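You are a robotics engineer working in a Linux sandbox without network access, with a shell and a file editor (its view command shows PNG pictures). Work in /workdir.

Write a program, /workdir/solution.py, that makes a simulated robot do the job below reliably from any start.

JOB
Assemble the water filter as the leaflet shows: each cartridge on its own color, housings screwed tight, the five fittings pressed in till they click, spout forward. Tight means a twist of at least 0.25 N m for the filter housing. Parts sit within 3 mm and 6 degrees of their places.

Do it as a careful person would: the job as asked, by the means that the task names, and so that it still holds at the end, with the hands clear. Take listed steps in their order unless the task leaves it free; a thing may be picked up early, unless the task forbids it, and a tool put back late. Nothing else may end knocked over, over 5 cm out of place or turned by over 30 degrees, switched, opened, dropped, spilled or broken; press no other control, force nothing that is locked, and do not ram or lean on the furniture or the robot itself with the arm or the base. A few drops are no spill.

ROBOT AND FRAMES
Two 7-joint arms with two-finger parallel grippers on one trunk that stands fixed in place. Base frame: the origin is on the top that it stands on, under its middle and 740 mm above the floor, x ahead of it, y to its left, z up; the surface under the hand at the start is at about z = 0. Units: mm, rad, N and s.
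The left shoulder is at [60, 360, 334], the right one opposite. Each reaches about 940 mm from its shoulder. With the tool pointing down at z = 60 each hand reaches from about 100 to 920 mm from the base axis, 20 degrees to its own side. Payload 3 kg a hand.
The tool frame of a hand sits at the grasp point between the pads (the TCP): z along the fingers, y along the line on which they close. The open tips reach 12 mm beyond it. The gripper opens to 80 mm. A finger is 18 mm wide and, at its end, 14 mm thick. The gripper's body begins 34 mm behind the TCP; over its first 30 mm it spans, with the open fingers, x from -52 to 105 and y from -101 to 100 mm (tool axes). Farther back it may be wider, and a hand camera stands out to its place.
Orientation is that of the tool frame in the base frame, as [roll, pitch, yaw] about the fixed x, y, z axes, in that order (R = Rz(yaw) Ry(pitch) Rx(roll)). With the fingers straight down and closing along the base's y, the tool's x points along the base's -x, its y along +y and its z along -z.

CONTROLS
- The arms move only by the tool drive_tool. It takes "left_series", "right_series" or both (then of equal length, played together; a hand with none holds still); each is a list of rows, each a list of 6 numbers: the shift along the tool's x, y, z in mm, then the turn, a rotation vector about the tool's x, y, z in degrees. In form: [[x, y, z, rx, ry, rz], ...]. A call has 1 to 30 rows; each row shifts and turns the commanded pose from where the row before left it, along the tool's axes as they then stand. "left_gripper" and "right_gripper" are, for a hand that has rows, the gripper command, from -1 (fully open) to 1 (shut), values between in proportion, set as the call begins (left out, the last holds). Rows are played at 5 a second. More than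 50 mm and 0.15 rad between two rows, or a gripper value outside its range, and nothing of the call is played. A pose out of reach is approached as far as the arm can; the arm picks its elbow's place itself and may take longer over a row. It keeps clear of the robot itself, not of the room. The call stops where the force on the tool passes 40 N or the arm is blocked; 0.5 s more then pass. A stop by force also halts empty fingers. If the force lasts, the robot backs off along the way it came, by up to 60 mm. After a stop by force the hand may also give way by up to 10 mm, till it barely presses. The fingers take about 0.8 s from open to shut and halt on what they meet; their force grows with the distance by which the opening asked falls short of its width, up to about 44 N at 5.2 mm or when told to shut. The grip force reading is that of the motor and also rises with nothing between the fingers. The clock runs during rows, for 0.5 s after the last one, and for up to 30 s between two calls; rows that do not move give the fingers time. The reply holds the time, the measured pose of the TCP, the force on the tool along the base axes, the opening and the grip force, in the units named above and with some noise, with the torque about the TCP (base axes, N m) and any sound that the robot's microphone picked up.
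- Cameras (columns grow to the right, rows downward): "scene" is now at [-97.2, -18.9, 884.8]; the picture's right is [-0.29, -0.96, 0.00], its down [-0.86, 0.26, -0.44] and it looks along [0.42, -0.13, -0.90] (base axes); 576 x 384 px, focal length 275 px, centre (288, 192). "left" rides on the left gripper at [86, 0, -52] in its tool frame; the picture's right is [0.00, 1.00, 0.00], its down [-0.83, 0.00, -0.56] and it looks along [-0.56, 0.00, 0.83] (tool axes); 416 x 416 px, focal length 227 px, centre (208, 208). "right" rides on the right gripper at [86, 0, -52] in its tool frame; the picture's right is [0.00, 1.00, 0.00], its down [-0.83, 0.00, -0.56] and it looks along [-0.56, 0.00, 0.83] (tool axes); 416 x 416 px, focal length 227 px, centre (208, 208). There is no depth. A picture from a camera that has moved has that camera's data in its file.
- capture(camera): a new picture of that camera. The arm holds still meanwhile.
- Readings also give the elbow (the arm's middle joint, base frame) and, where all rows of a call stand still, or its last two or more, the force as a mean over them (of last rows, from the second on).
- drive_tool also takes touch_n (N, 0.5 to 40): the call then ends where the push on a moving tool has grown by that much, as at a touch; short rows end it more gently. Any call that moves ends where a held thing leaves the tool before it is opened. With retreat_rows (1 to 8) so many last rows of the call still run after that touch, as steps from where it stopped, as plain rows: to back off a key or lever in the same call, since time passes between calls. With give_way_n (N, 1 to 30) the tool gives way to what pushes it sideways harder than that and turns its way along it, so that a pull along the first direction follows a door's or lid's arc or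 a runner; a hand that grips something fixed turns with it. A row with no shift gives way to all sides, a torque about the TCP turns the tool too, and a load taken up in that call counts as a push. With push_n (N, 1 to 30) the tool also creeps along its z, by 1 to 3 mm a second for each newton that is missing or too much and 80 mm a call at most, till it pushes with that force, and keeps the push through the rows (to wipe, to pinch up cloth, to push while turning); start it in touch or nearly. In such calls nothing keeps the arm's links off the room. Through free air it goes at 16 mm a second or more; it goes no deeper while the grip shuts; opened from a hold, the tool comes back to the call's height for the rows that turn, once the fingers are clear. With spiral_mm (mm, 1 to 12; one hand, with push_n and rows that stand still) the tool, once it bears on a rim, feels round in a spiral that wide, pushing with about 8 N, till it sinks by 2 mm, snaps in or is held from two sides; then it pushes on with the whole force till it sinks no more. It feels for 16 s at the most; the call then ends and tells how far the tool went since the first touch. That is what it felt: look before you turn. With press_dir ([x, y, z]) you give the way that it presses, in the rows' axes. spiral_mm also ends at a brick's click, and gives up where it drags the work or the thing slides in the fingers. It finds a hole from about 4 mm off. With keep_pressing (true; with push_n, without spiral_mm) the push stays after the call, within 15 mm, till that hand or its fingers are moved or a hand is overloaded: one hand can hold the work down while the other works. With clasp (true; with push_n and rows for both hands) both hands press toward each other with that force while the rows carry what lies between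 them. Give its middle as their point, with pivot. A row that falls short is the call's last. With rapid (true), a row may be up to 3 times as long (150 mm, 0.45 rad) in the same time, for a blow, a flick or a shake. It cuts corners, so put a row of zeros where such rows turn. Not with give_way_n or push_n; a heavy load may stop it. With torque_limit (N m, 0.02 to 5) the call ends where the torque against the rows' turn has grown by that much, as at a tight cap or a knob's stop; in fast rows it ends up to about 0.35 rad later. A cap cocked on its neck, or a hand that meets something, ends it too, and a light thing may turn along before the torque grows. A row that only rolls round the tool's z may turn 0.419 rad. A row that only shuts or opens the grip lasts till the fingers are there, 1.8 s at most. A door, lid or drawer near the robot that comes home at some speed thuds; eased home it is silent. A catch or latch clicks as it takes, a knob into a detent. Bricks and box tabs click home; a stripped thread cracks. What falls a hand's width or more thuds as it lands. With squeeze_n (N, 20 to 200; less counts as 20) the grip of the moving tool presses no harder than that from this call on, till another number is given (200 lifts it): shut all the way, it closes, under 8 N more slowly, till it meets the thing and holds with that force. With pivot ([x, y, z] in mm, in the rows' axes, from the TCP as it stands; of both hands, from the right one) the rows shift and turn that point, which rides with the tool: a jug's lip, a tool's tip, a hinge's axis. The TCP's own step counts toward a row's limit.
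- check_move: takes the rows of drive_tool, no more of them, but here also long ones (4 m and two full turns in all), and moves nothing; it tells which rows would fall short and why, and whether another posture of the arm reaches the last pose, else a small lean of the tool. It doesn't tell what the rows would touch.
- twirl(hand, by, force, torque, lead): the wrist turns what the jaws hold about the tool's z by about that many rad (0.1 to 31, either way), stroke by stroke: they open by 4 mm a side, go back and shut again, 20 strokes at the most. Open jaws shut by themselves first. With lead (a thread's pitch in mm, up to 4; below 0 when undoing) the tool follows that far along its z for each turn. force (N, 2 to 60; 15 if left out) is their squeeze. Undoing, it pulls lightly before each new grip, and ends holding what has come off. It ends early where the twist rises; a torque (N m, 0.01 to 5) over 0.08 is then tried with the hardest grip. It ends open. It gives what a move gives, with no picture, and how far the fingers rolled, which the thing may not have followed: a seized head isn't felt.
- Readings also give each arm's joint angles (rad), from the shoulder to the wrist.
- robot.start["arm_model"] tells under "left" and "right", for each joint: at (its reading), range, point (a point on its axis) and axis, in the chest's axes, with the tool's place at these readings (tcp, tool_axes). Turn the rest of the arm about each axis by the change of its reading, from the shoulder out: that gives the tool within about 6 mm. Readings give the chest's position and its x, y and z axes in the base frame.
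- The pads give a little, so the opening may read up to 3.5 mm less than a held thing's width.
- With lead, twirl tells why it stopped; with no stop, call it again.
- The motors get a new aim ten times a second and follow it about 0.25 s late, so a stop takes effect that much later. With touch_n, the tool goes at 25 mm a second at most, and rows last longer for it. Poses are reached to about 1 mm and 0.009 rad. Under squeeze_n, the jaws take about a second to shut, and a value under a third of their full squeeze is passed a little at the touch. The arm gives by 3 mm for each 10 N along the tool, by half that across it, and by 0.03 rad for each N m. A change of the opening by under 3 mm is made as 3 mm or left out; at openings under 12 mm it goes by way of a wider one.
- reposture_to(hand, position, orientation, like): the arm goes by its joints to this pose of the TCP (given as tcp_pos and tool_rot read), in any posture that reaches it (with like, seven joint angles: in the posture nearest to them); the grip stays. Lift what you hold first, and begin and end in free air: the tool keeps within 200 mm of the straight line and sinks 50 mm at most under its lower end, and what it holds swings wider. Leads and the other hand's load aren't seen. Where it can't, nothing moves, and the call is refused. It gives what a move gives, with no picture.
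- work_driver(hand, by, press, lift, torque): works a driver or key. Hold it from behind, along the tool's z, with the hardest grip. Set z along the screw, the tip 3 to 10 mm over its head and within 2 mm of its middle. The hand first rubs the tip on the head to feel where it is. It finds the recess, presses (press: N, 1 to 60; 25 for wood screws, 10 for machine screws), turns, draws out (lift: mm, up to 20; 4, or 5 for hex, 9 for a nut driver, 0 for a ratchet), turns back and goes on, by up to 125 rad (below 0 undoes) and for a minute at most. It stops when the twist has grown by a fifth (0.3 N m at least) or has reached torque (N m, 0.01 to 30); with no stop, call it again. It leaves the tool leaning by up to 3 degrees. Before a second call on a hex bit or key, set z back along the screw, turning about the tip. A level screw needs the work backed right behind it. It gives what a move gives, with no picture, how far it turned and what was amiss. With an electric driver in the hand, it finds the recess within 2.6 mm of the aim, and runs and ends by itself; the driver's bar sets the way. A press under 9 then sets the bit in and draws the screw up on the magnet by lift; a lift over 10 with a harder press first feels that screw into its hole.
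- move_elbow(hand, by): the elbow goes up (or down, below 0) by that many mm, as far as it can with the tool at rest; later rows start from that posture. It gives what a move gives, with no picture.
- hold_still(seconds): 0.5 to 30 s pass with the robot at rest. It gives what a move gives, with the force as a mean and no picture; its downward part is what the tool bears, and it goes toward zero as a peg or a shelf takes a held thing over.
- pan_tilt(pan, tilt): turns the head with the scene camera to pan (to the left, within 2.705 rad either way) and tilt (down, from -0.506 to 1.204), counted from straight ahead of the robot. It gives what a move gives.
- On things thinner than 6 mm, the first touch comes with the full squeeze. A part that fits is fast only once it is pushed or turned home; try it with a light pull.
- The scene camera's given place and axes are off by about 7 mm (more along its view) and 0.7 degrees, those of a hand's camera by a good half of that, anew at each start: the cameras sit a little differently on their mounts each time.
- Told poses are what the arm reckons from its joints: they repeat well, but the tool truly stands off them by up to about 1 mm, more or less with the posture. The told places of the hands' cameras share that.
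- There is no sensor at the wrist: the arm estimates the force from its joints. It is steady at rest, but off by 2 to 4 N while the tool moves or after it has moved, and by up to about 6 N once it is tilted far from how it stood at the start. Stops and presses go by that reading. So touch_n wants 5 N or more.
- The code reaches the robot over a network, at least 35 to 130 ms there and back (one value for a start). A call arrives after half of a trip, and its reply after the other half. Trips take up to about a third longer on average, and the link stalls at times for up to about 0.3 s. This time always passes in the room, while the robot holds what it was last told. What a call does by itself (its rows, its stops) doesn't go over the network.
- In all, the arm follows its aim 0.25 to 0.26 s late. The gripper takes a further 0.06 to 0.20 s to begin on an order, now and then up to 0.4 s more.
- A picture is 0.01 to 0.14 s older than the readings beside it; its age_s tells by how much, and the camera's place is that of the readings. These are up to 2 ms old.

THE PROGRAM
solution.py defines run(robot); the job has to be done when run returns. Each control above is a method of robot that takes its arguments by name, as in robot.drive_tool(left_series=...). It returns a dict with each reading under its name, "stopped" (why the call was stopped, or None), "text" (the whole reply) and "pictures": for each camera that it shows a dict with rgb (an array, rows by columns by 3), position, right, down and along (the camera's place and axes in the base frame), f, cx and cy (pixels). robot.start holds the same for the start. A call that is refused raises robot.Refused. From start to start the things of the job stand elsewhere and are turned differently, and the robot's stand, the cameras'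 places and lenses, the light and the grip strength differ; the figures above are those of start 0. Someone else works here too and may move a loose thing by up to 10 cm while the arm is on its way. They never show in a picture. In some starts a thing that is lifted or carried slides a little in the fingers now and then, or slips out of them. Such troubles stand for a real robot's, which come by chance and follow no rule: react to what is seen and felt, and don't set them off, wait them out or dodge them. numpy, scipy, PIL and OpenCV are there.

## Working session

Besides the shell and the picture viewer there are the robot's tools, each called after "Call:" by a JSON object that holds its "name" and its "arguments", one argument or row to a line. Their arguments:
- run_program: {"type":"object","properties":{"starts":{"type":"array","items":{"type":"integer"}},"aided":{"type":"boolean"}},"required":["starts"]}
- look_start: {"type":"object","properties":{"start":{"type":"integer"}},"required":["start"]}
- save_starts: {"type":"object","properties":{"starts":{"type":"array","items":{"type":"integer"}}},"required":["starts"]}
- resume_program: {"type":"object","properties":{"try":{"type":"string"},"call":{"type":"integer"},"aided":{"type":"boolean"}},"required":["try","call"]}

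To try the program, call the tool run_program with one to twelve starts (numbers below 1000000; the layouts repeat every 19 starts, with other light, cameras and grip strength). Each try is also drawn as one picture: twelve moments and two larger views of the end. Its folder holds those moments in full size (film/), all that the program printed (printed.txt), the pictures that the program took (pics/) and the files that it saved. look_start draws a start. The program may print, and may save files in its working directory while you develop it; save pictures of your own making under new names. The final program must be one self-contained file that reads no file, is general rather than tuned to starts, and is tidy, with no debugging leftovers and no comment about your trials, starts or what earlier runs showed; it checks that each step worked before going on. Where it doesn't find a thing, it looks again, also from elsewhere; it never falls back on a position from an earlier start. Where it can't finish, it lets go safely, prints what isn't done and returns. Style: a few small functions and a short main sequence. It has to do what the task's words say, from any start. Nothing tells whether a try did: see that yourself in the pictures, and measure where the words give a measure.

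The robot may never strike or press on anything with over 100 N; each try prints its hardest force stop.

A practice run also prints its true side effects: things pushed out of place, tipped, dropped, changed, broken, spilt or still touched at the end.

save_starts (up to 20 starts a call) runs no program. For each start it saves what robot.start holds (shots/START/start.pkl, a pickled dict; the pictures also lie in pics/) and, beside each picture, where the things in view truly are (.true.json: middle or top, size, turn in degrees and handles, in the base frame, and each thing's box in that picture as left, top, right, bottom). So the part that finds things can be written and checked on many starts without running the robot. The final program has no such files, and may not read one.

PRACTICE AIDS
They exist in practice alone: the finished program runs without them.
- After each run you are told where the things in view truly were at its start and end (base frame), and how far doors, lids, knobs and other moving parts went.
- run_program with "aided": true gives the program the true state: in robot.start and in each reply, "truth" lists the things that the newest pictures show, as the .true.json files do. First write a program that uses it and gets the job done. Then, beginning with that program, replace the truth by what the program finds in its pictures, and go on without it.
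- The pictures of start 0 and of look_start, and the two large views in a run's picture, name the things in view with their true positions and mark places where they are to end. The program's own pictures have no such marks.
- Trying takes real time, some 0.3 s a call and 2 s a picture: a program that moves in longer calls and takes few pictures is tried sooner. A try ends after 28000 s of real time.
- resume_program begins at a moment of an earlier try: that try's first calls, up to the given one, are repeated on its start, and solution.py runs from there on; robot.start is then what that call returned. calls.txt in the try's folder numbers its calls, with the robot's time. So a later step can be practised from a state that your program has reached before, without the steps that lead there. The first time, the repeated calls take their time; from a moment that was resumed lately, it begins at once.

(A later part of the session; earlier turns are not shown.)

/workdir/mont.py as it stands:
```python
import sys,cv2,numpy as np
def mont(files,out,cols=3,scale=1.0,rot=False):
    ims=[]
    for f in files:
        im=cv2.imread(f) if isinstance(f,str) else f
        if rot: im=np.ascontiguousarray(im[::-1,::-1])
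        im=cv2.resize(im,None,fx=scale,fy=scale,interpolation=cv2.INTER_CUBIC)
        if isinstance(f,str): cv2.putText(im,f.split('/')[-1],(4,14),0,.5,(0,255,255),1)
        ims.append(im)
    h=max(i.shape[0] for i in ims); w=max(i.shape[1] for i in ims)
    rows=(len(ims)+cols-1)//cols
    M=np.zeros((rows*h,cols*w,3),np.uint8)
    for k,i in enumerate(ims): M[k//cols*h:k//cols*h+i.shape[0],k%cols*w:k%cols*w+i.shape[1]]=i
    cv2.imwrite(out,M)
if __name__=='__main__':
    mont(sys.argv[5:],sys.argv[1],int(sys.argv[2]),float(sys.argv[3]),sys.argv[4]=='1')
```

View /workdir/v/a.png

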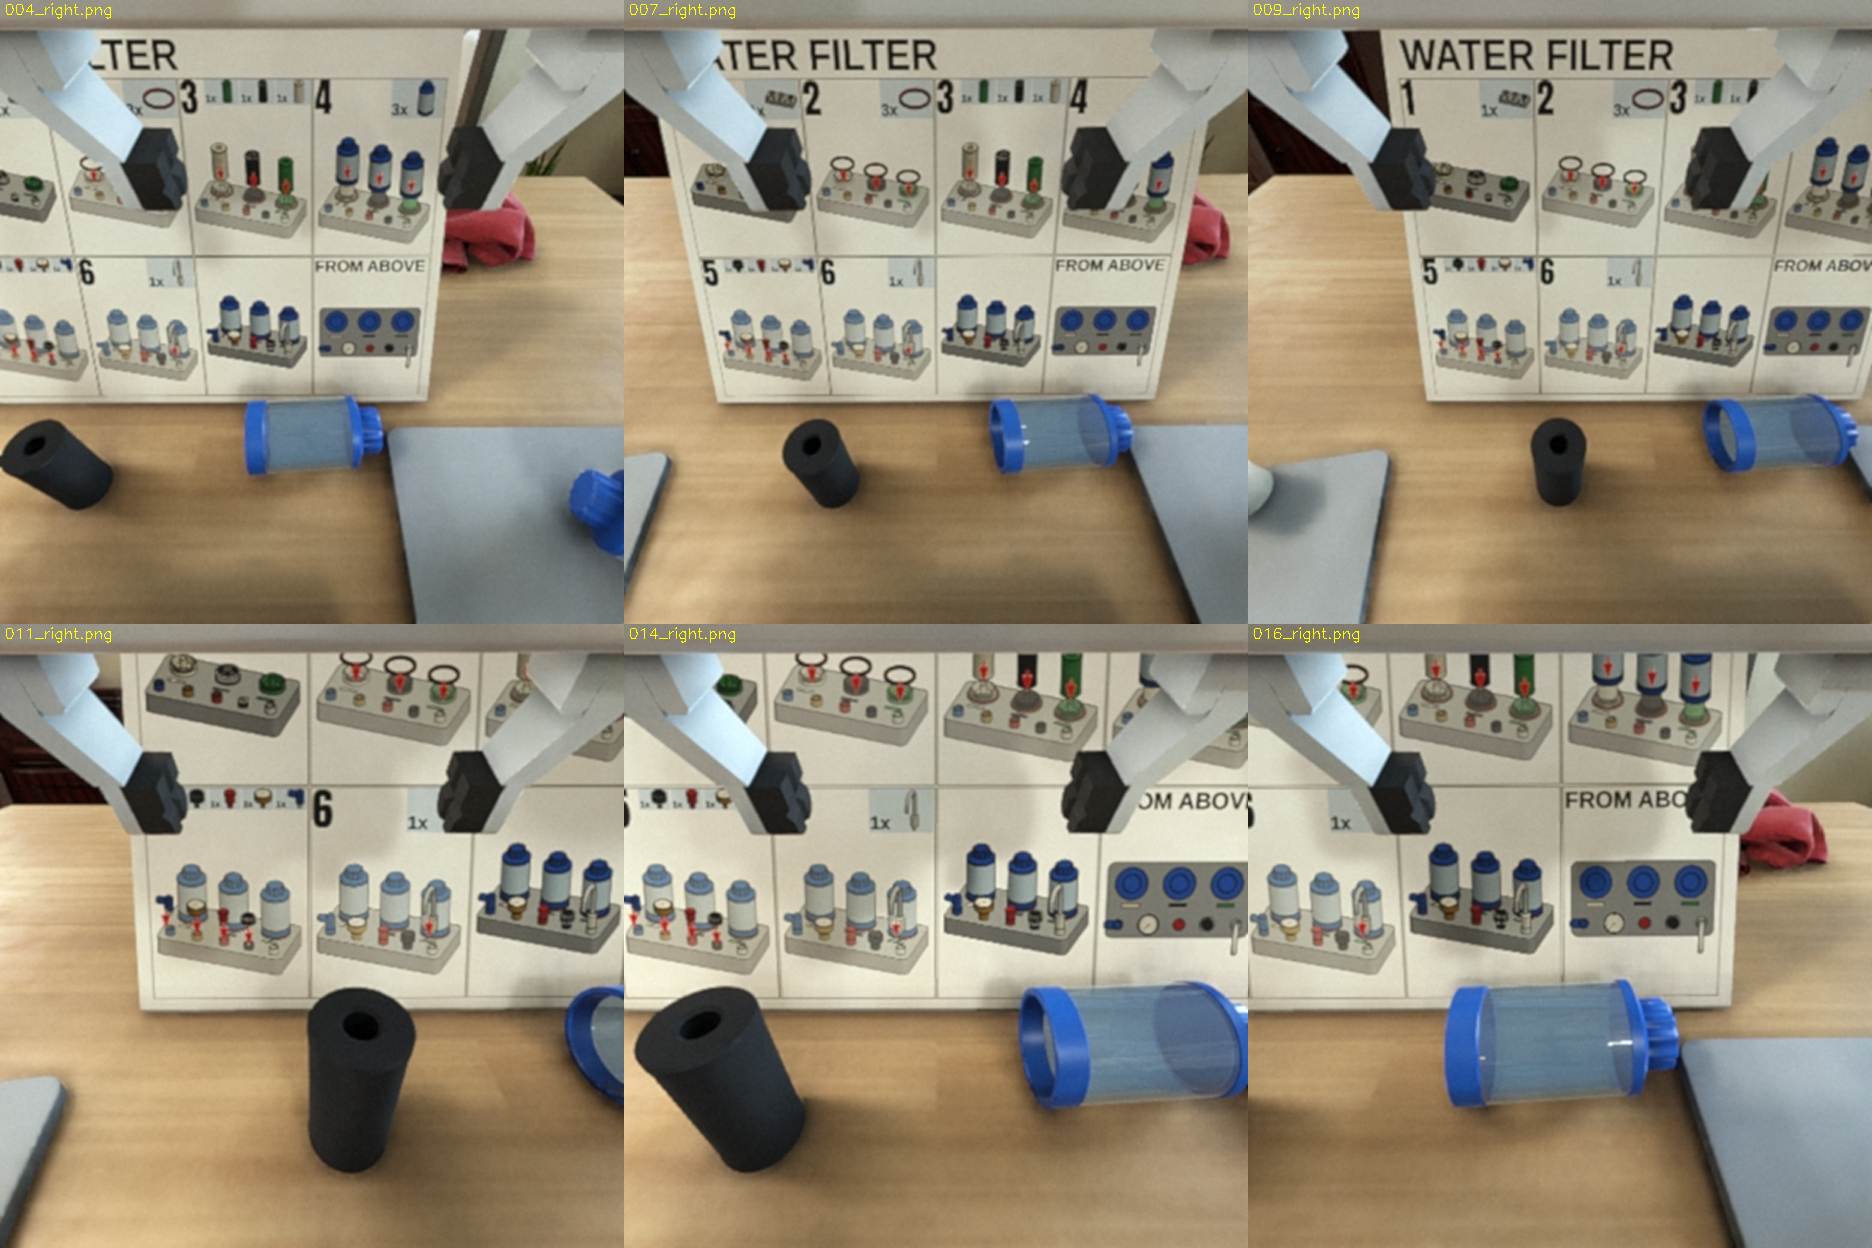

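View /workdir/v/b.png

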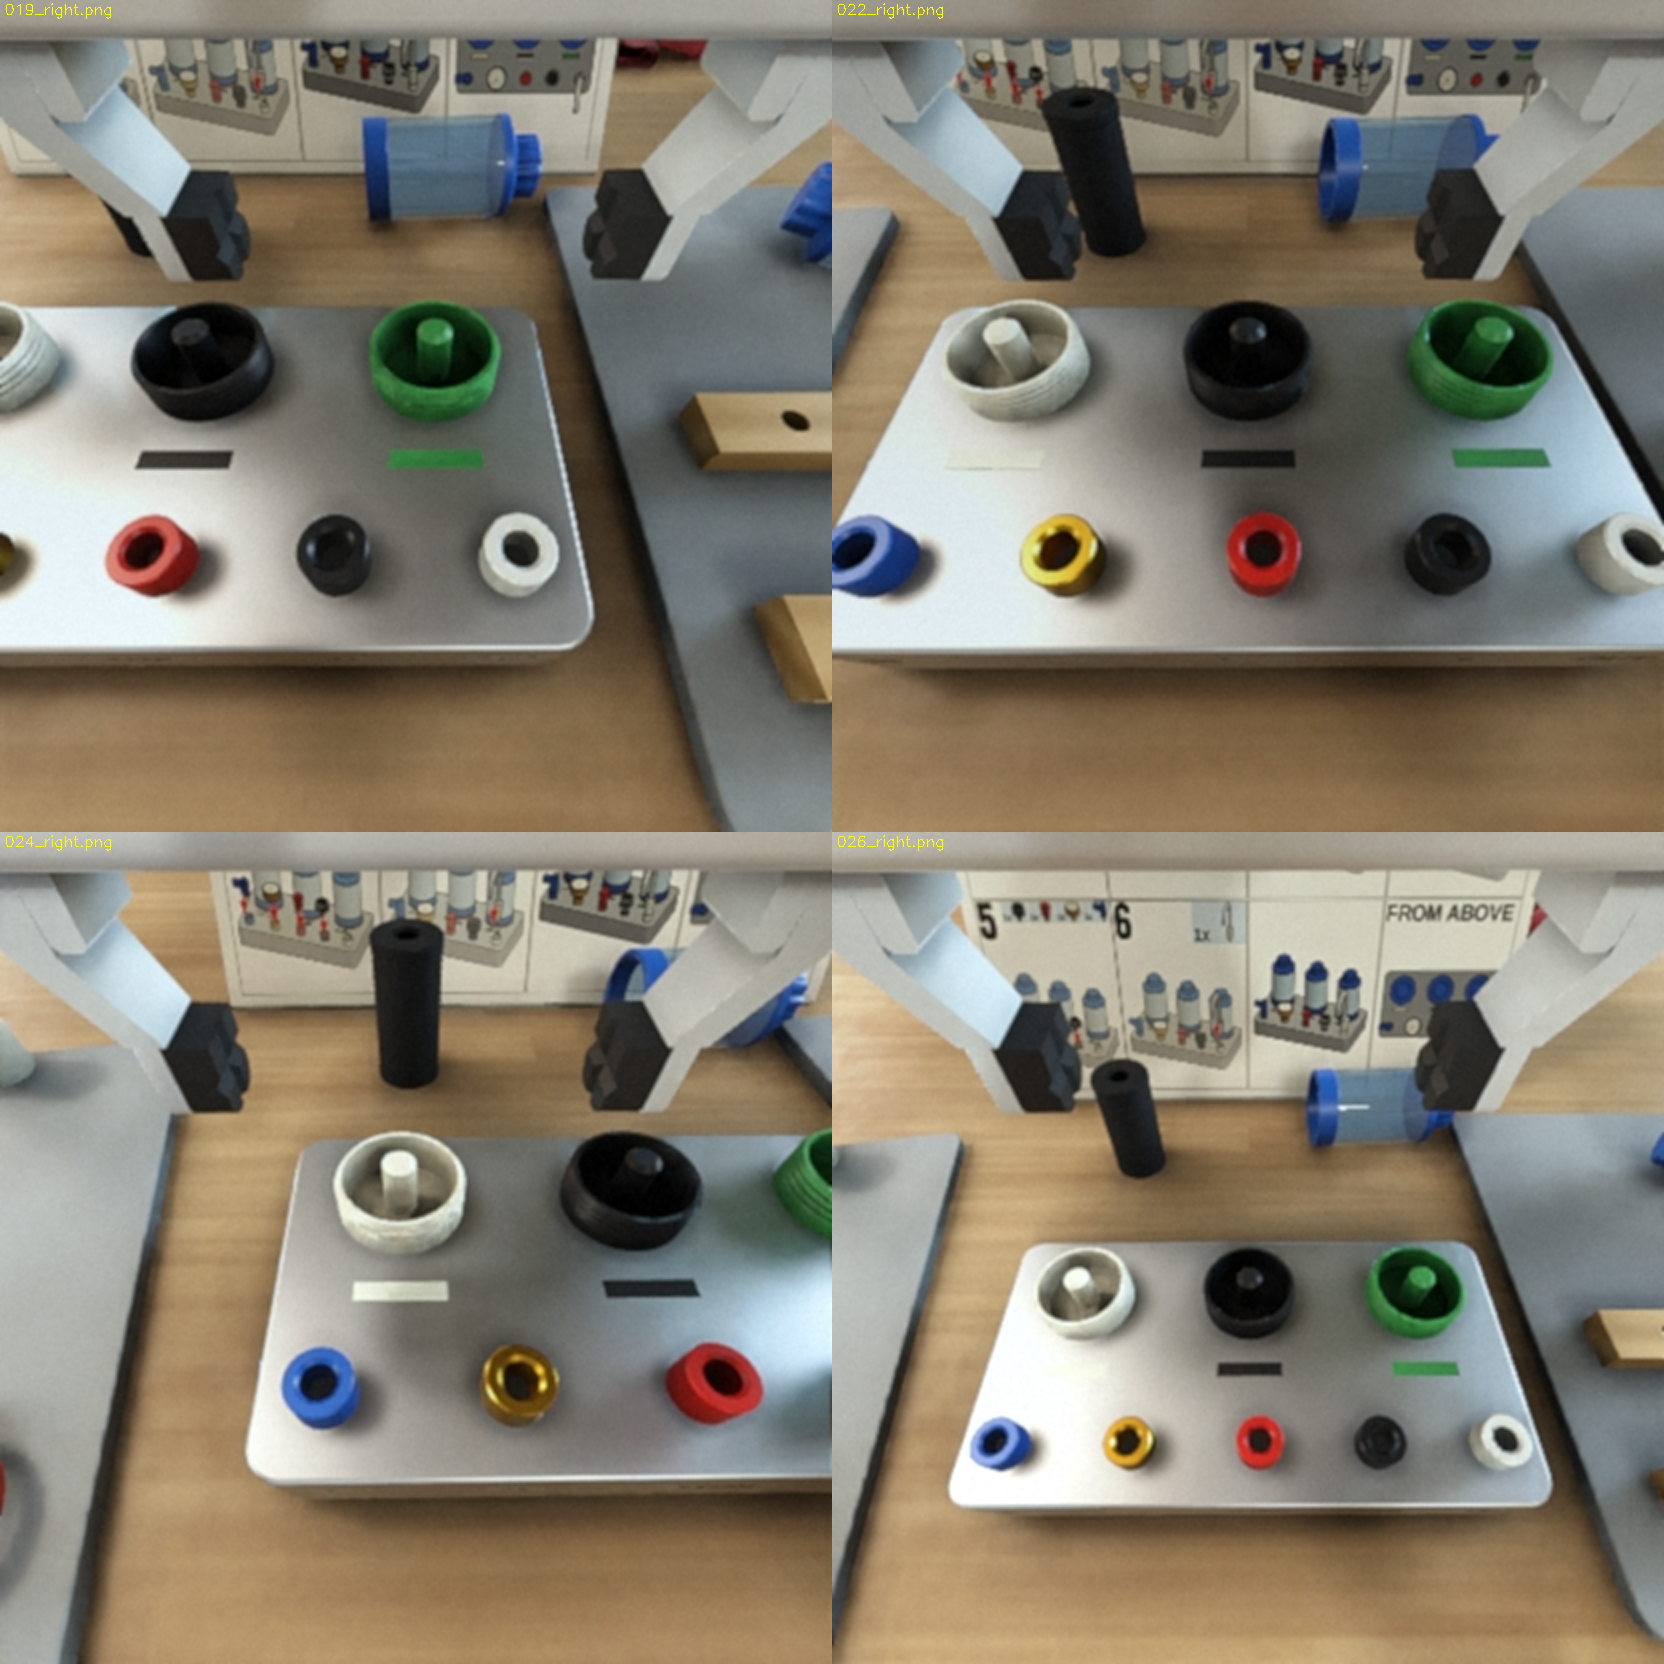

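```bash
cd /workdir
python3 -c "
import pickle,numpy as np
from scipy.spatial.transform import Rotation as Rot
np.set_printoptions(precision=3,suppress=True,linewidth=150)
for s in (0,1,5,17):
  d=pickle.load(open(f'shots/{s}/start.pkl','rb'))
  for h in ('left','right'):
    m=d['arm_model'][h]
    P=np.array(m['point']);A=np.array(m['axis']);at=np.array(m['at'])
    T=np.array(m['tcp']);X=np.array(m['tool_axes']).T
    P=P.copy();A=A/np.linalg.norm(A,axis=1)[:,None]
    for j in range(7):
        R=Rot.from_rotvec(-at[j]*A[j]).as_matrix();o=P[j].copy()
        P[j+1:]=(P[j+1:]-o)@R.T+o;A[j+1:]=A[j+1:]@R.T;T=R@(T-o)+o;X=R@X
    if s in(0,17):print(h,m['range']);print(np.c_[P,A]);print(T);print(X)
"

```

```text
left [[-2.86234, 2.86234], [-1.72788, 1.72788], [-2.86234, 2.86234], [0.10472, 3.03687], [-2.86234, 2.86234], [-0.57596, 3.12414], [-3.64774, 2.07694]]
[[ 60.    360.      0.      0.      0.     -1.   ]
 [ 60.    360.      0.     -0.      1.      0.   ]
 [ 59.907 360.014 316.011   0.      0.     -1.   ]
 [142.459 359.978 316.026  -0.      1.     -0.   ]
 [ 59.897 360.011 700.066   0.     -0.     -1.   ]
 [ 59.897 360.011 700.066  -0.      1.     -0.   ]
 [-28.115 360.071 807.024   0.     -0.     -1.   ]]
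[-28.045 360.093 907.025]
[[ 1. -0. -0.]
 [ 0.  1.  0.]
 [ 0. -0.  1.]]
right [[-2.86234, 2.86234], [-1.72788, 1.72788], [-2.86234, 2.86234], [0.10472, 3.03687], [-2.86234, 2.86234], [-0.57596, 3.12414], [-3.64774, 2.07694]]
[[  60.    -360.       0.       0.       0.       1.   ]
 [  60.    -360.       0.      -0.       1.       0.   ]
 [  60.058 -360.025  316.055    0.       0.       1.   ]
 [ 142.556 -359.96   316.014   -0.       1.       0.   ]
 [  60.101 -360.016  699.993    0.      -0.       1.   ]
 [  60.101 -360.016  699.993   -0.       1.       0.   ]
 [ -27.948 -360.089  806.99     0.      -0.       1.   ]]
[ -27.955 -360.076  906.99 ]
[[ 1. -0.  0.]
 [ 0.  1. -0.]
 [-0.  0.  1.]]
left [[-2.86234, 2.86234], [-1.72788, 1.72788], [-2.86234, 2.86234], [0.10472, 3.03687], [-2.86234, 2.86234], [-0.57596, 3.12414], [-3.64774, 2.07694]]
[[ 60.    360.      0.      0.      0.     -1.   ]
 [ 60.    360.      0.     -0.      1.      0.   ]
 [ 59.93  360.015 316.016   0.      0.     -1.   ]
 [142.448 360.01  316.05   -0.      1.      0.   ]
 [ 59.96  359.974 700.056  -0.     -0.     -1.   ]
 [ 59.96  359.974 700.056  -0.      1.     -0.   ]
 [-27.984 359.991 807.056  -0.     -0.     -1.   ]]
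[-27.988 359.993 907.056]
[[ 1. -0.  0.]
 [ 0.  1.  0.]
 [-0. -0.  1.]]
right [[-2.86234, 2.86234], [-1.72788, 1.72788], [-2.86234, 2.86234], [0.10472, 3.03687], [-2.86234, 2.86234], [-0.57596, 3.12414], [-3.64774, 2.07694]]
[[  60.    -360.       0.       0.       0.       1.   ]
 [  60.    -360.       0.      -0.       1.       0.   ]
 [  60.068 -360.011  316.063    0.       0.       1.   ]
 [ 142.533 -360.048  316.068   -0.       1.      -0.   ]
 [  60.072 -359.929  700.09     0.       0.       1.   ]
 [  60.072 -359.929  700.09    -0.       1.      -0.   ]
 [ -27.948 -359.955  807.177    0.       0.       1.   ]]
[ -27.965 -359.889  907.177]
[[ 1. -0.  0.]
 [ 0.  1.  0.]
 [-0. -0.  1.]]
```

```bash
mkdir -p /workdir/src; cd /workdir; cat > src/exp_lib.py <<'EOF'
import numpy as np, json, pickle, time, cv2
from scipy.spatial.transform import Rotation as Rot
np.set_printoptions(precision=2,suppress=True,linewidth=170)
def rot(ax,deg):
    if isinstance(ax,str): ax=np.eye(3)['xyz'.index(ax)]
    return Rot.from_rotvec(np.radians(deg)*np.asarray(ax,float)).as_matrix()
def Rdown(yaw=0.,tilt=0.):
    "yaw: direction away from the camera side; tilt>0: camera up"
    return rot('z',yaw)@np.diag([-1.,1,-1])@rot('y',tilt)*1 if False else rot('z',yaw)@rot('y',tilt)@np.diag([-1.,1,-1])
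class Bot:
    def __init__(s,robot):
        s.robot=robot; s.r=robot.start; s.cmd={h:s.pose(h) for h in('left','right')}; s.truth={}; s.n=0; s.log=[]
        s.note(robot.start)
    def note(s,r):
        s.lt=r.get('truth')
        if s.lt:
            s.truth={}
            for t in s.lt: s.truth.setdefault(t['name'],[]).append(t)
    def pose(s,h):
        return np.array(s.r[h+'_tcp_pos']),Rot.from_euler('xyz',s.r[h+'_tool_rot']).as_matrix()
    def call(s,name,h,show=False,**kw):
        t=time.time()
        s.r=getattr(s.robot,name)(**kw); s.note(s.r); s.n+=1
        r=s.r
        extra=[l for l in r['text'].split('\n') if not l.startswith(('left','right','time','chest','head','stops so'))]
        if show or extra: print(s.n,name,'t',r['time'],h,r[h+'_tcp_pos'],'F',r[h+'_ft_force'],'T',r[h+'_wrist_torque'],'op',r[h+'_opening'],r[h+'_grasp_force'],'q',r[h+'_joint angles'],extra,'real %.1f'%(time.time()-t))
        if name!='drive_tool' or r['stopped'] or any(k in kw for k in('push_n','give_way_n')): s.cmd[h]=s.pose(h)
        return r
    def move(s,h,p=None,R=None,step=45,grip=None,show=False,still=1,**kw):
        p0,R0=s.cmd[h]; p=p0 if p is None else np.array(p,float); R=R0 if R is None else R
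        rv=Rot.from_matrix(R0.T@R).as_rotvec()
        n=int(max(1,np.ceil(np.linalg.norm(p-p0)/step),np.ceil(np.linalg.norm(rv)/.14)))
        rows=[]
        for i in range(n):
            Ri=R0@Rot.from_rotvec(rv*i/n).as_matrix()
            rows.append([float(v) for v in list(Ri.T@(p-p0)/n)+list(np.degrees(rv/n))])
        rows+= [[0]*6]*still
        if grip is not None: kw[h+'_gripper']=1-grip/40
        s.cmd[h]=(p,R)
        while rows:
            r=s.call('drive_tool',h,show,**{h+'_series':rows[:30]},**kw); rows=rows[30:]
            if r['stopped']: break
        return r
    def rel(s,h,d,**kw): return s.move(h,s.cmd[h][0]+d,**kw)
    def grip(s,h,w,**kw): return s.move(h,grip=w,still=3,show=True,**kw)
    def repost(s,h,p,R,like=None):
        kw={} if like is None else dict(like=[float(v) for v in like])
        return s.call('reposture_to',h,True,hand=h,position=[float(v) for v in p],orientation=[float(v) for v in Rot.from_matrix(R).as_euler('xyz')],**kw)
    def cap(s,c,tag=''):
        r=s.robot.capture(camera=c); s.note(r); s.n+=1
        s.log.append(dict(tag=tag,cam=c,pic=r['pictures'][c],pose={h:s.pose(h) for h in('left','right')},truth=r.get('truth'),op={h:s.r[h+'_opening'] for h in('left','right')}))
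        return r['pictures'][c]
    def save(s): pickle.dump(s.log,open('log.pkl','wb'))
    def tell(s,*names):
        for n in s.truth:
            if any(k in n for k in names):
                for t in s.truth[n]: print('   TRUE',n,t.get('centre'),t.get('yaw'),t.get('tilt'),t.get('size'))
    def look(s,h,target,dist,yaw,tilt,tag='',off=-12):
        R=Rdown(yaw,tilt); d=R@rot('y',-off)@np.array([-.56,0,.83])
        s.move(h,np.array(target)-d*dist-R@[86,0,-52],R,still=2); return s.cap(h,tag)
EOF
cat > e1.py <<'EOF'
def run(robot):
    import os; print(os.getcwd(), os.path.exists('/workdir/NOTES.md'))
    b=Bot(robot); L,R='left','right'
    t0=time.time()
    b.move(L,[380,560,330],Rdown(0))
    b.move(R,[400,-100,300],Rdown(0),show=True)
    q=np.array(b.r['right_joint angles'])
    for d in (0,.4,-.4):
        b.repost(R,[400,-100,300],Rdown(0),q+np.array([d,0,-d,0,0,0,0]))
        b.rel(R,[0,0,-50],show=True);b.rel(R,[0,0,50],show=True)
    print('real',time.time()-t0)
    for yaw in (0,45,90,-45,-90):
        b.look(R,[305,150,50],210,yaw,0,'base')
    print('real',time.time()-t0)
    b.move(R,[305,0,220],Rdown(0))
    for name,p in (('gauge',[260,-304,18]),('knob',[325,-279,26])):
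        b.rel(R,[0,0,0])
        b.move(R,[350,-250,220],Rdown(0))
        for yaw in (0,60,120):
            b.look(R,p,240,yaw,0,name)
    b.move(R,[350,-200,300],Rdown(0))
    # the hands as the other camera sees them
    b.move(L,[400,330,330],Rdown(0))
    for yl in (0,90):
        b.move(L,[400,330,330],Rdown(yl))
        b.move(R,[400,0,300],Rdown(90,-45)); b.cap(R,'hand')
    b.move(R,[400,-100,330],Rdown(0))
    for yl in (0,-90):
        b.move(R,[400,-100,330],Rdown(yl))
        b.move(L,[400,230,300],Rdown(-90,-45)); b.cap(L,'hand')
    b.cap('scene')
    print('real',time.time()-t0)
    b.save()
EOF
cat src/exp_lib.py e1.py > solution.py
```

```text
(no output)
```

Call:
{"name": "run_program", "arguments": {
  "starts": [10],
  "aided": true
}}

```text
start 10: the program ran to its end; ended at 84 s after 54 calls; force stops 0; side effects: none; picture: runs/004_start10/film.png
truly, at the start (base frame, mm): sediment cartridge middle [464.0, 478.0, 49.0], turned 161.0 degrees; carbon cartridge middle [476.0, 233.0, 39.0], turned -179.0 degrees; mineral cartridge middle [352.0, 525.0, 49.0], turned 168.0 degrees; filter housing middle [506.0, 49.0, 29.0], turned -86.0 degrees; filter housing middle [430.0, -183.0, 39.0], turned -33.0 degrees; filter housing middle [479.0, -279.0, 38.0], turned 38.0 degrees; inlet elbow middle [161.0, -162.0, 9.0], turned -63.0 degrees; pressure gauge middle [260.0, -304.0, 18.0], turned 66.0 degrees; flush stopper middle [157.0, -234.0, 9.0], turned 177.0 degrees; tap knob middle [325.0, -279.0, 26.0], turned 86.0 degrees; filter spout middle [294.0, -240.0, 74.0], turned -90.0 degrees; gray rib board middle [317.0, 490.0, 9.0], turned -81.0 degrees; gray peg board middle [355.0, -155.0, 13.0], turned -90.0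 degrees; water filter leaflet middle [645.0, 150.0, 133.0], turned -90.0 degrees; filter base middle [305.0, 150.0, 32.0], turned -90.0 degrees
truly, at the end (base frame, mm): sediment cartridge middle [464.0, 478.0, 49.0], turned 161.0 degrees; carbon cartridge middle [476.0, 233.0, 39.0], turned -179.0 degrees; seal ring middle [227.0, 385.0, 21.0], turned -81.0 degrees; mineral cartridge middle [352.0, 525.0, 49.0], turned 168.0 degrees; filter housing middle [506.0, 49.0, 29.0], turned -86.0 degrees; filter housing middle [430.0, -183.0, 39.0], turned -33.0 degrees; filter housing middle [479.0, -279.0, 38.0], turned 38.0 degrees; inlet elbow middle [161.0, -162.0, 9.0], turned -63.0 degrees; pressure gauge middle [260.0, -304.0, 18.0], turned 66.0 degrees; flush stopper middle [157.0, -234.0, 9.0], turned 177.0 degrees; tap knob middle [325.0, -279.0, 26.0], turned 86.0 degrees; filter spout middle [294.0, -240.0, 74.0], turned -90.0 degrees; filter base middle [305.0, 150.0, 32.0], turned -90.0 degrees; water filter leaflet middle [645.0, 150.0, 133.0], turned -90.0 degrees; gray peg board middle [355.0, -155.0, 13.0], turned -90.0 degrees; gray rib board middle [317.0, 490.0, 9.0], turned -81.0 degrees
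/workdir/runs/004_start10 True
2 drive_tool t 3.2 right [399.4, -100.5, 299.9] F [-2.2, -0.4, 0.9] T [-0.11, -0.21, 0.02] op 79.9 0.0 q [1.152, -0.367, -0.483, 2.503, -0.202, 0.974, 0.812] [] real 0.9
3 reposture_to t 4.1 right [399.8, -100.2, 299.8] F [-2.5, -0.2, 0.3] T [-0.1, -0.23, 0.04] op 79.9 0.0 q [1.117, -0.358, -0.449, 2.501, -0.185, 0.972, 0.798] [] real 0.6
4 drive_tool t 5.3 right [399.9, -99.9, 250.0] F [-3.1, -0.5, 0.4] T [-0.19, -0.34, -0.06] op 79.9 0.0 q [1.114, -0.271, -0.464, 2.567, -0.164, 0.824, 0.775] [] real 0.8
5 drive_tool t 6.6 right [400.2, -99.9, 300.1] F [-3.4, -1.1, 0.9] T [0.08, -0.32, 0.16] op 79.9 0.1 q [1.093, -0.353, -0.426, 2.501, -0.173, 0.972, 0.789] [] real 1.0
6 reposture_to t 7.9 right [400.1, -99.8, 300.0] F [-3.2, -0.3, 1.1] T [-0.04, -0.38, 0.09] op 79.9 0.0 q [1.449, -0.442, -0.761, 2.489, -0.354, 1.014, 0.932] [] real 0.9
7 drive_tool t 9.1 right [399.9, -99.9, 250.1] F [-2.1, -1.3, 0.7] T [-0.02, -0.25, -0.01] op 79.9 0.0 q [1.456, -0.344, -0.806, 2.559, -0.326, 0.855, 0.899] [] real 0.8
8 drive_tool t 10.3 right [399.9, -100.1, 300.0] F [-0.9, -0.7, -0.3] T [-0.07, -0.22, -0.1] op 79.9 0.0 q [1.438, -0.44, -0.752, 2.491, -0.349, 1.012, 0.929] [] real 0.8
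9 reposture_to t 12.2 right [400.1, -100.2, 300.2] F [-2.3, -0.2, 1.3] T [-0.3, -0.47, 0.11] op 79.9 0.0 q [0.77, -0.326, -0.113, 2.506, -0.042, 0.958, 0.684] [] real 1.4
10 drive_tool t 13.5 right [400.1, -100.1, 250.2] F [-3.3, 1.2, 1.7] T [-0.3, -0.33, 0.13] op 79.9 0.1 q [0.764, -0.246, -0.113, 2.573, -0.035, 0.812, 0.677] [] real 0.9
11 drive_tool t 14.7 right [399.7, -100.2, 300.0] F [-3.2, 0.9, -0.1] T [-0.32, -0.3, -0.14] op 79.9 0.2 q [0.756, -0.326, -0.099, 2.508, -0.037, 0.956, 0.681] [] real 0.9
real 9.970108270645142
real 21.543254613876343
real 59.398669958114624
```

```bash
cd /workdir; R=$(ls -d runs/* | tail -1); ls $R; cut -c1-330 $R/printed.txt; cat > logm.py <<'EOF'
import sys,pickle,glob,numpy as np,cv2
from mont import mont
# logm.py run out cols scale tags...
run=sorted(glob.glob(f'runs/{sys.argv[1]}*'))[-1]
log=pickle.load(open(run+'/log.pkl','rb'))
ims=[]
for i,e in enumerate(log):
    if len(sys.argv)>5 and e['tag'] not in sys.argv[5:] and str(i) not in sys.argv[5:]: continue
    im=np.ascontiguousarray(e['pic']['rgb'][...,::-1] if e['cam']=='scene' else e['pic']['rgb'][::-1,::-1,::-1])
    cv2.putText(im,f"{i} {e['tag']}",(4,14),0,.45,(0,255,255),1); ims.append(im)
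mont(ims,sys.argv[2],int(sys.argv[3]),float(sys.argv[4]))
EOF
```

```text
calls.txt
film
film.png
log.pkl
pics
printed.txt
solution.py
/workdir/runs/004_start10 True
2 drive_tool t 3.2 right [399.4, -100.5, 299.9] F [-2.2, -0.4, 0.9] T [-0.11, -0.21, 0.02] op 79.9 0.0 q [1.152, -0.367, -0.483, 2.503, -0.202, 0.974, 0.812] [] real 0.9
3 reposture_to t 4.1 right [399.8, -100.2, 299.8] F [-2.5, -0.2, 0.3] T [-0.1, -0.23, 0.04] op 79.9 0.0 q [1.117, -0.358, -0.449, 2.501, -0.185, 0.972, 0.798] [] real 0.6
4 drive_tool t 5.3 right [399.9, -99.9, 250.0] F [-3.1, -0.5, 0.4] T [-0.19, -0.34, -0.06] op 79.9 0.0 q [1.114, -0.271, -0.464, 2.567, -0.164, 0.824, 0.775] [] real 0.8
5 drive_tool t 6.6 right [400.2, -99.9, 300.1] F [-3.4, -1.1, 0.9] T [0.08, -0.32, 0.16] op 79.9 0.1 q [1.093, -0.353, -0.426, 2.501, -0.173, 0.972, 0.789] [] real 1.0
6 reposture_to t 7.9 right [400.1, -99.8, 300.0] F [-3.2, -0.3, 1.1] T [-0.04, -0.38, 0.09] op 79.9 0.0 q [1.449, -0.442, -0.761, 2.489, -0.354, 1.014, 0.932] [] real 0.9
7 drive_tool t 9.1 right [399.9, -99.9, 250.1] F [-2.1, -1.3, 0.7] T [-0.02, -0.25, -0.01] op 79.9 0.0 q [1.456, -0.344, -0.806, 2.559, -0.326, 0.855, 0.899] [] real 0.8
8 drive_tool t 10.3 right [399.9, -100.1, 300.0] F [-0.9, -0.7, -0.3] T [-0.07, -0.22, -0.1] op 79.9 0.0 q [1.438, -0.44, -0.752, 2.491, -0.349, 1.012, 0.929] [] real 0.8
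9 reposture_to t 12.2 right [400.1, -100.2, 300.2] F [-2.3, -0.2, 1.3] T [-0.3, -0.47, 0.11] op 79.9 0.0 q [0.77, -0.326, -0.113, 2.506, -0.042, 0.958, 0.684] [] real 1.4
10 drive_tool t 13.5 right [400.1, -100.1, 250.2] F [-3.3, 1.2, 1.7] T [-0.3, -0.33, 0.13] op 79.9 0.1 q [0.764, -0.246, -0.113, 2.573, -0.035, 0.812, 0.677] [] real 0.9
11 drive_tool t 14.7 right [399.7, -100.2, 300.0] F [-3.2, 0.9, -0.1] T [-0.32, -0.3, -0.14] op 79.9 0.2 q [0.756, -0.326, -0.099, 2.508, -0.037, 0.956, 0.681] [] real 0.9
real 9.970108270645142
real 21.543254613876343
real 59.398669958114624
```

```bash
cd /workdir; python3 logm.py 004 v/a.png 4 1.0
```

```text
(no output)
```

View /workdir/v/a.png

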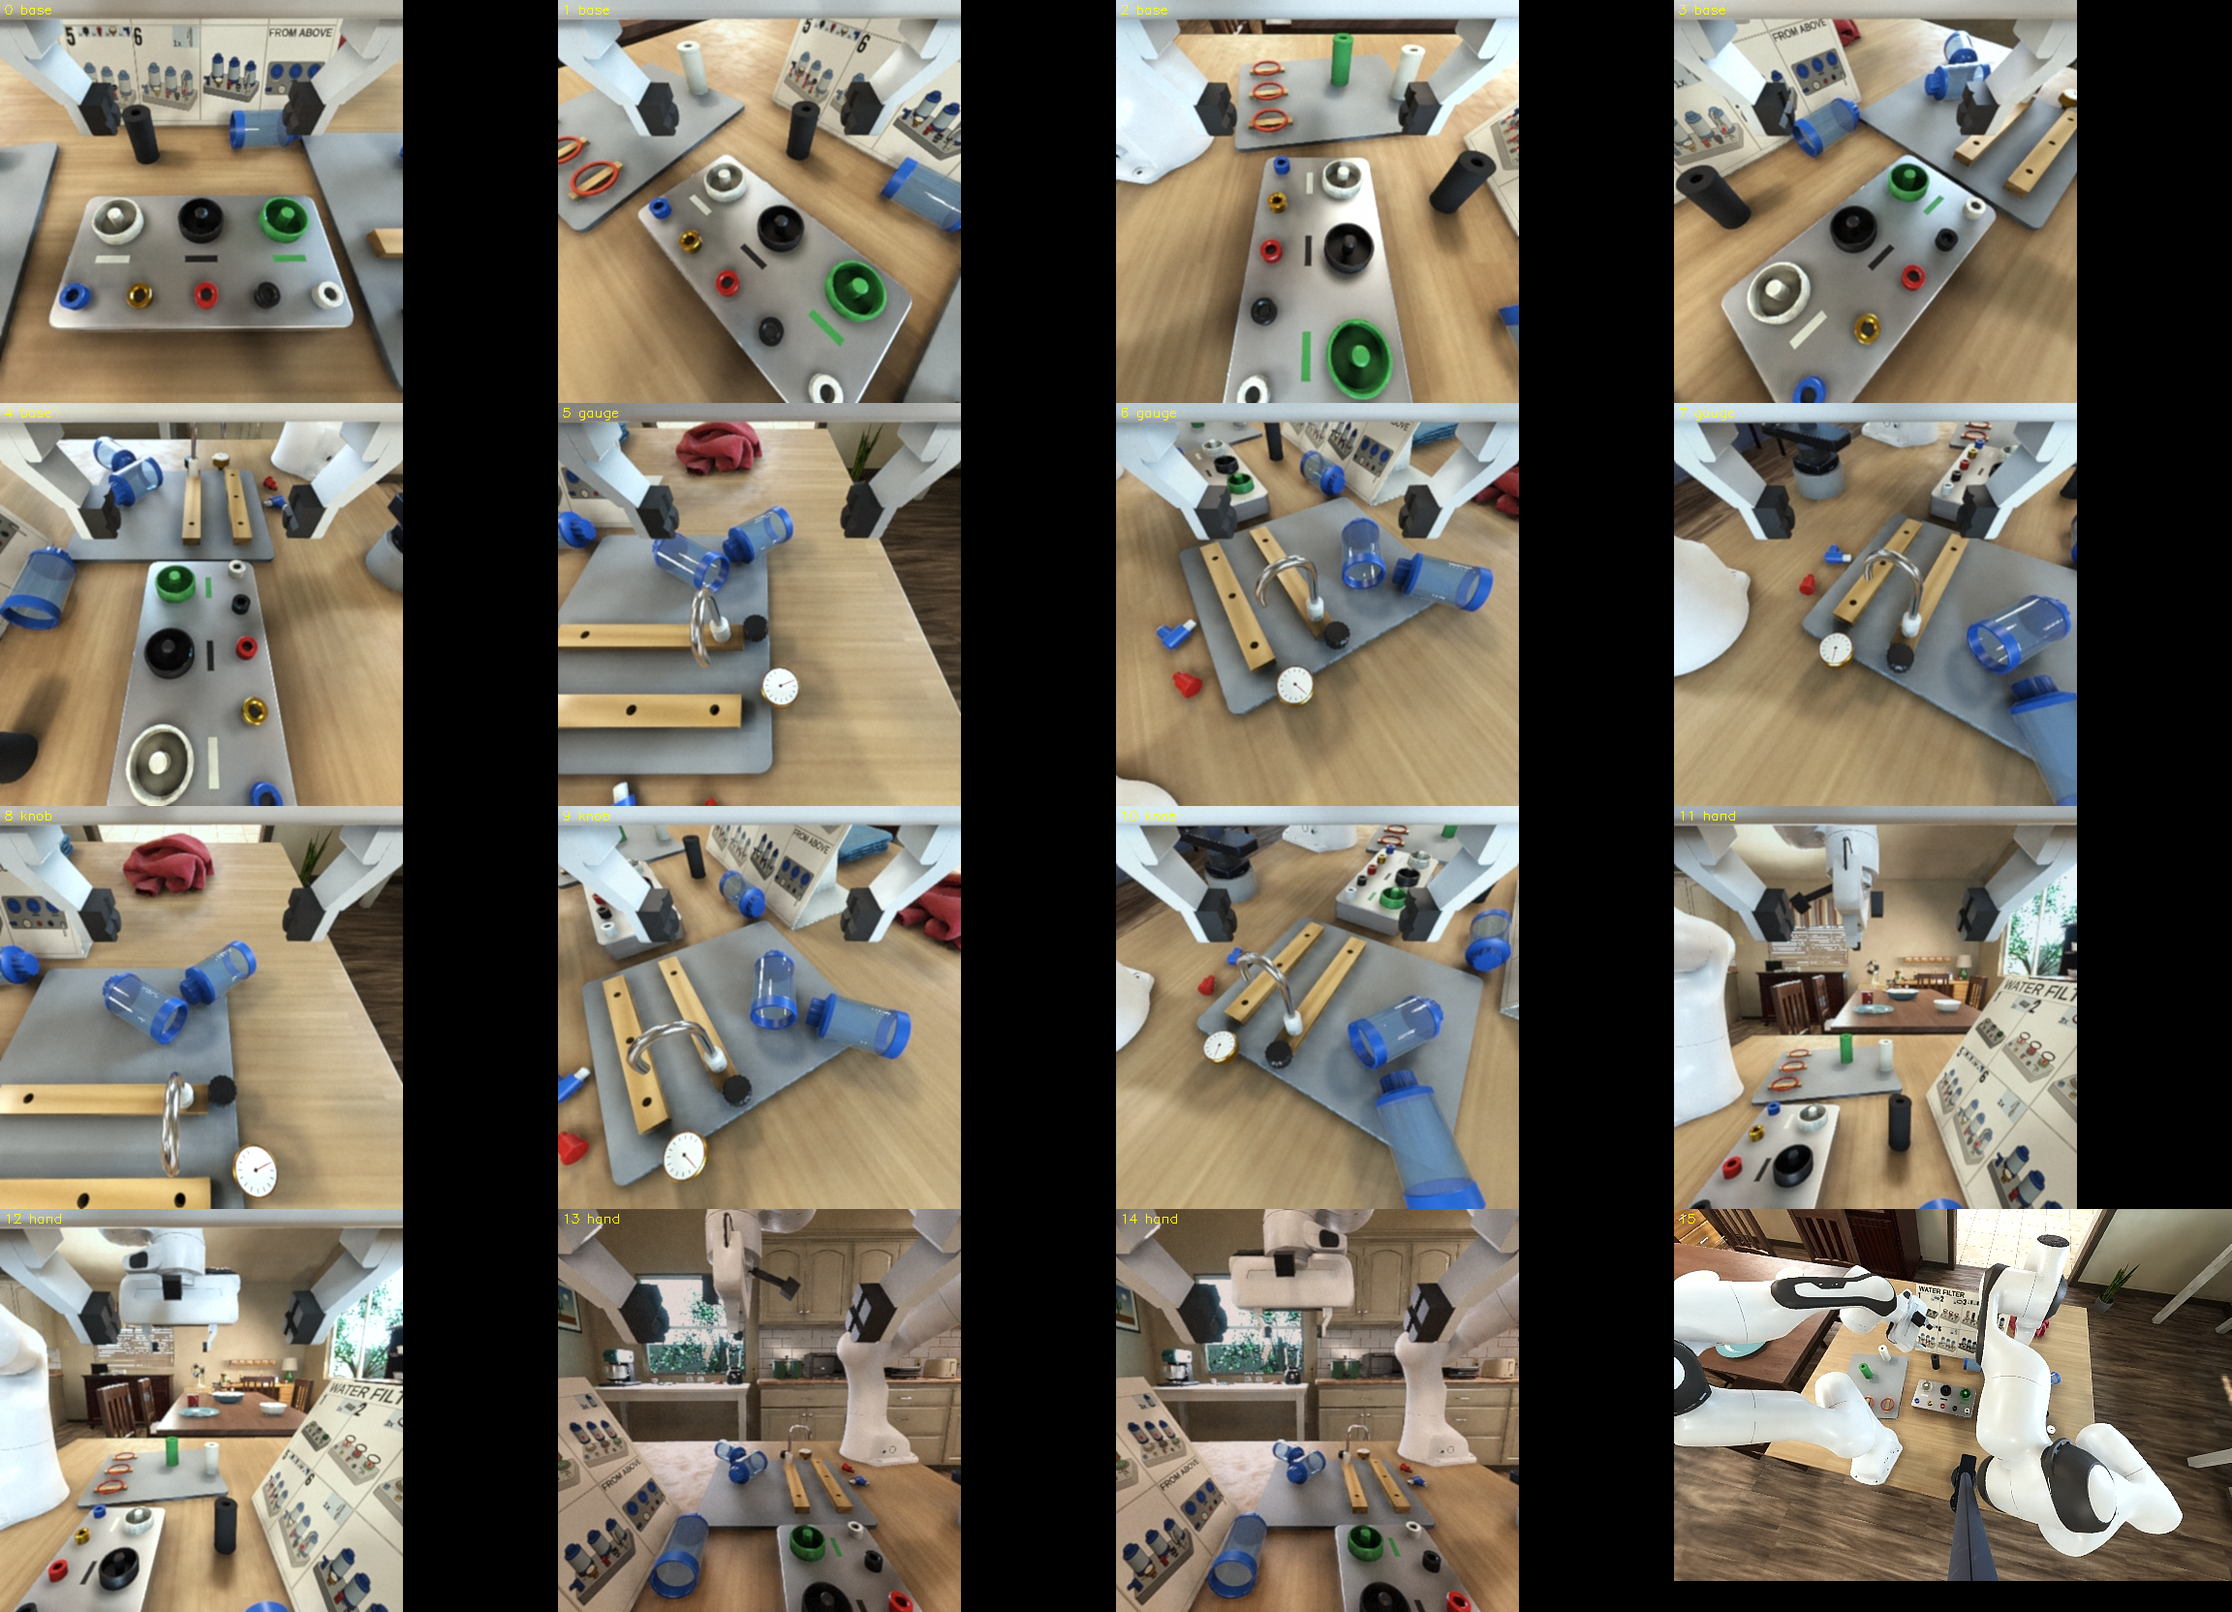

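```bash
cd /workdir; python3 -c "
import pickle,numpy as np,cv2
from mont import mont
log=pickle.load(open('runs/004_start10/log.pkl','rb'))
ims=[]
for i in (11,12,13,14):
    e=log[i];p=e['pic'];im=cv2.resize(p['rgb'][...,::-1],None,fx=4,fy=4,interpolation=cv2.INTER_CUBIC)
    o='left' if e['cam']=='right' else 'right'
    P,R=e['pose'][o]
    def pr(X):
        d=P+R@np.array(X,float)-p['position'];z=d@p['along'];return (int(4*(p['cx']+p['f']*(d@p['right'])/z)),int(4*(p['cy']+p['f']*(d@p['down'])/z)))
    for z in range(-140,21,20):
        for x in range(-100,121,20):
            cv2.circle(im,pr([x,0,z] if i%2 else [0,x,z]),2 if x and z else 3,(0,0,255),-1)
    ims.append(np.ascontiguousarray(im[::-1,::-1][50:650,450:1150]))
mont(ims,'v/a.png',2,1)
"
```

```text
(no output)
```

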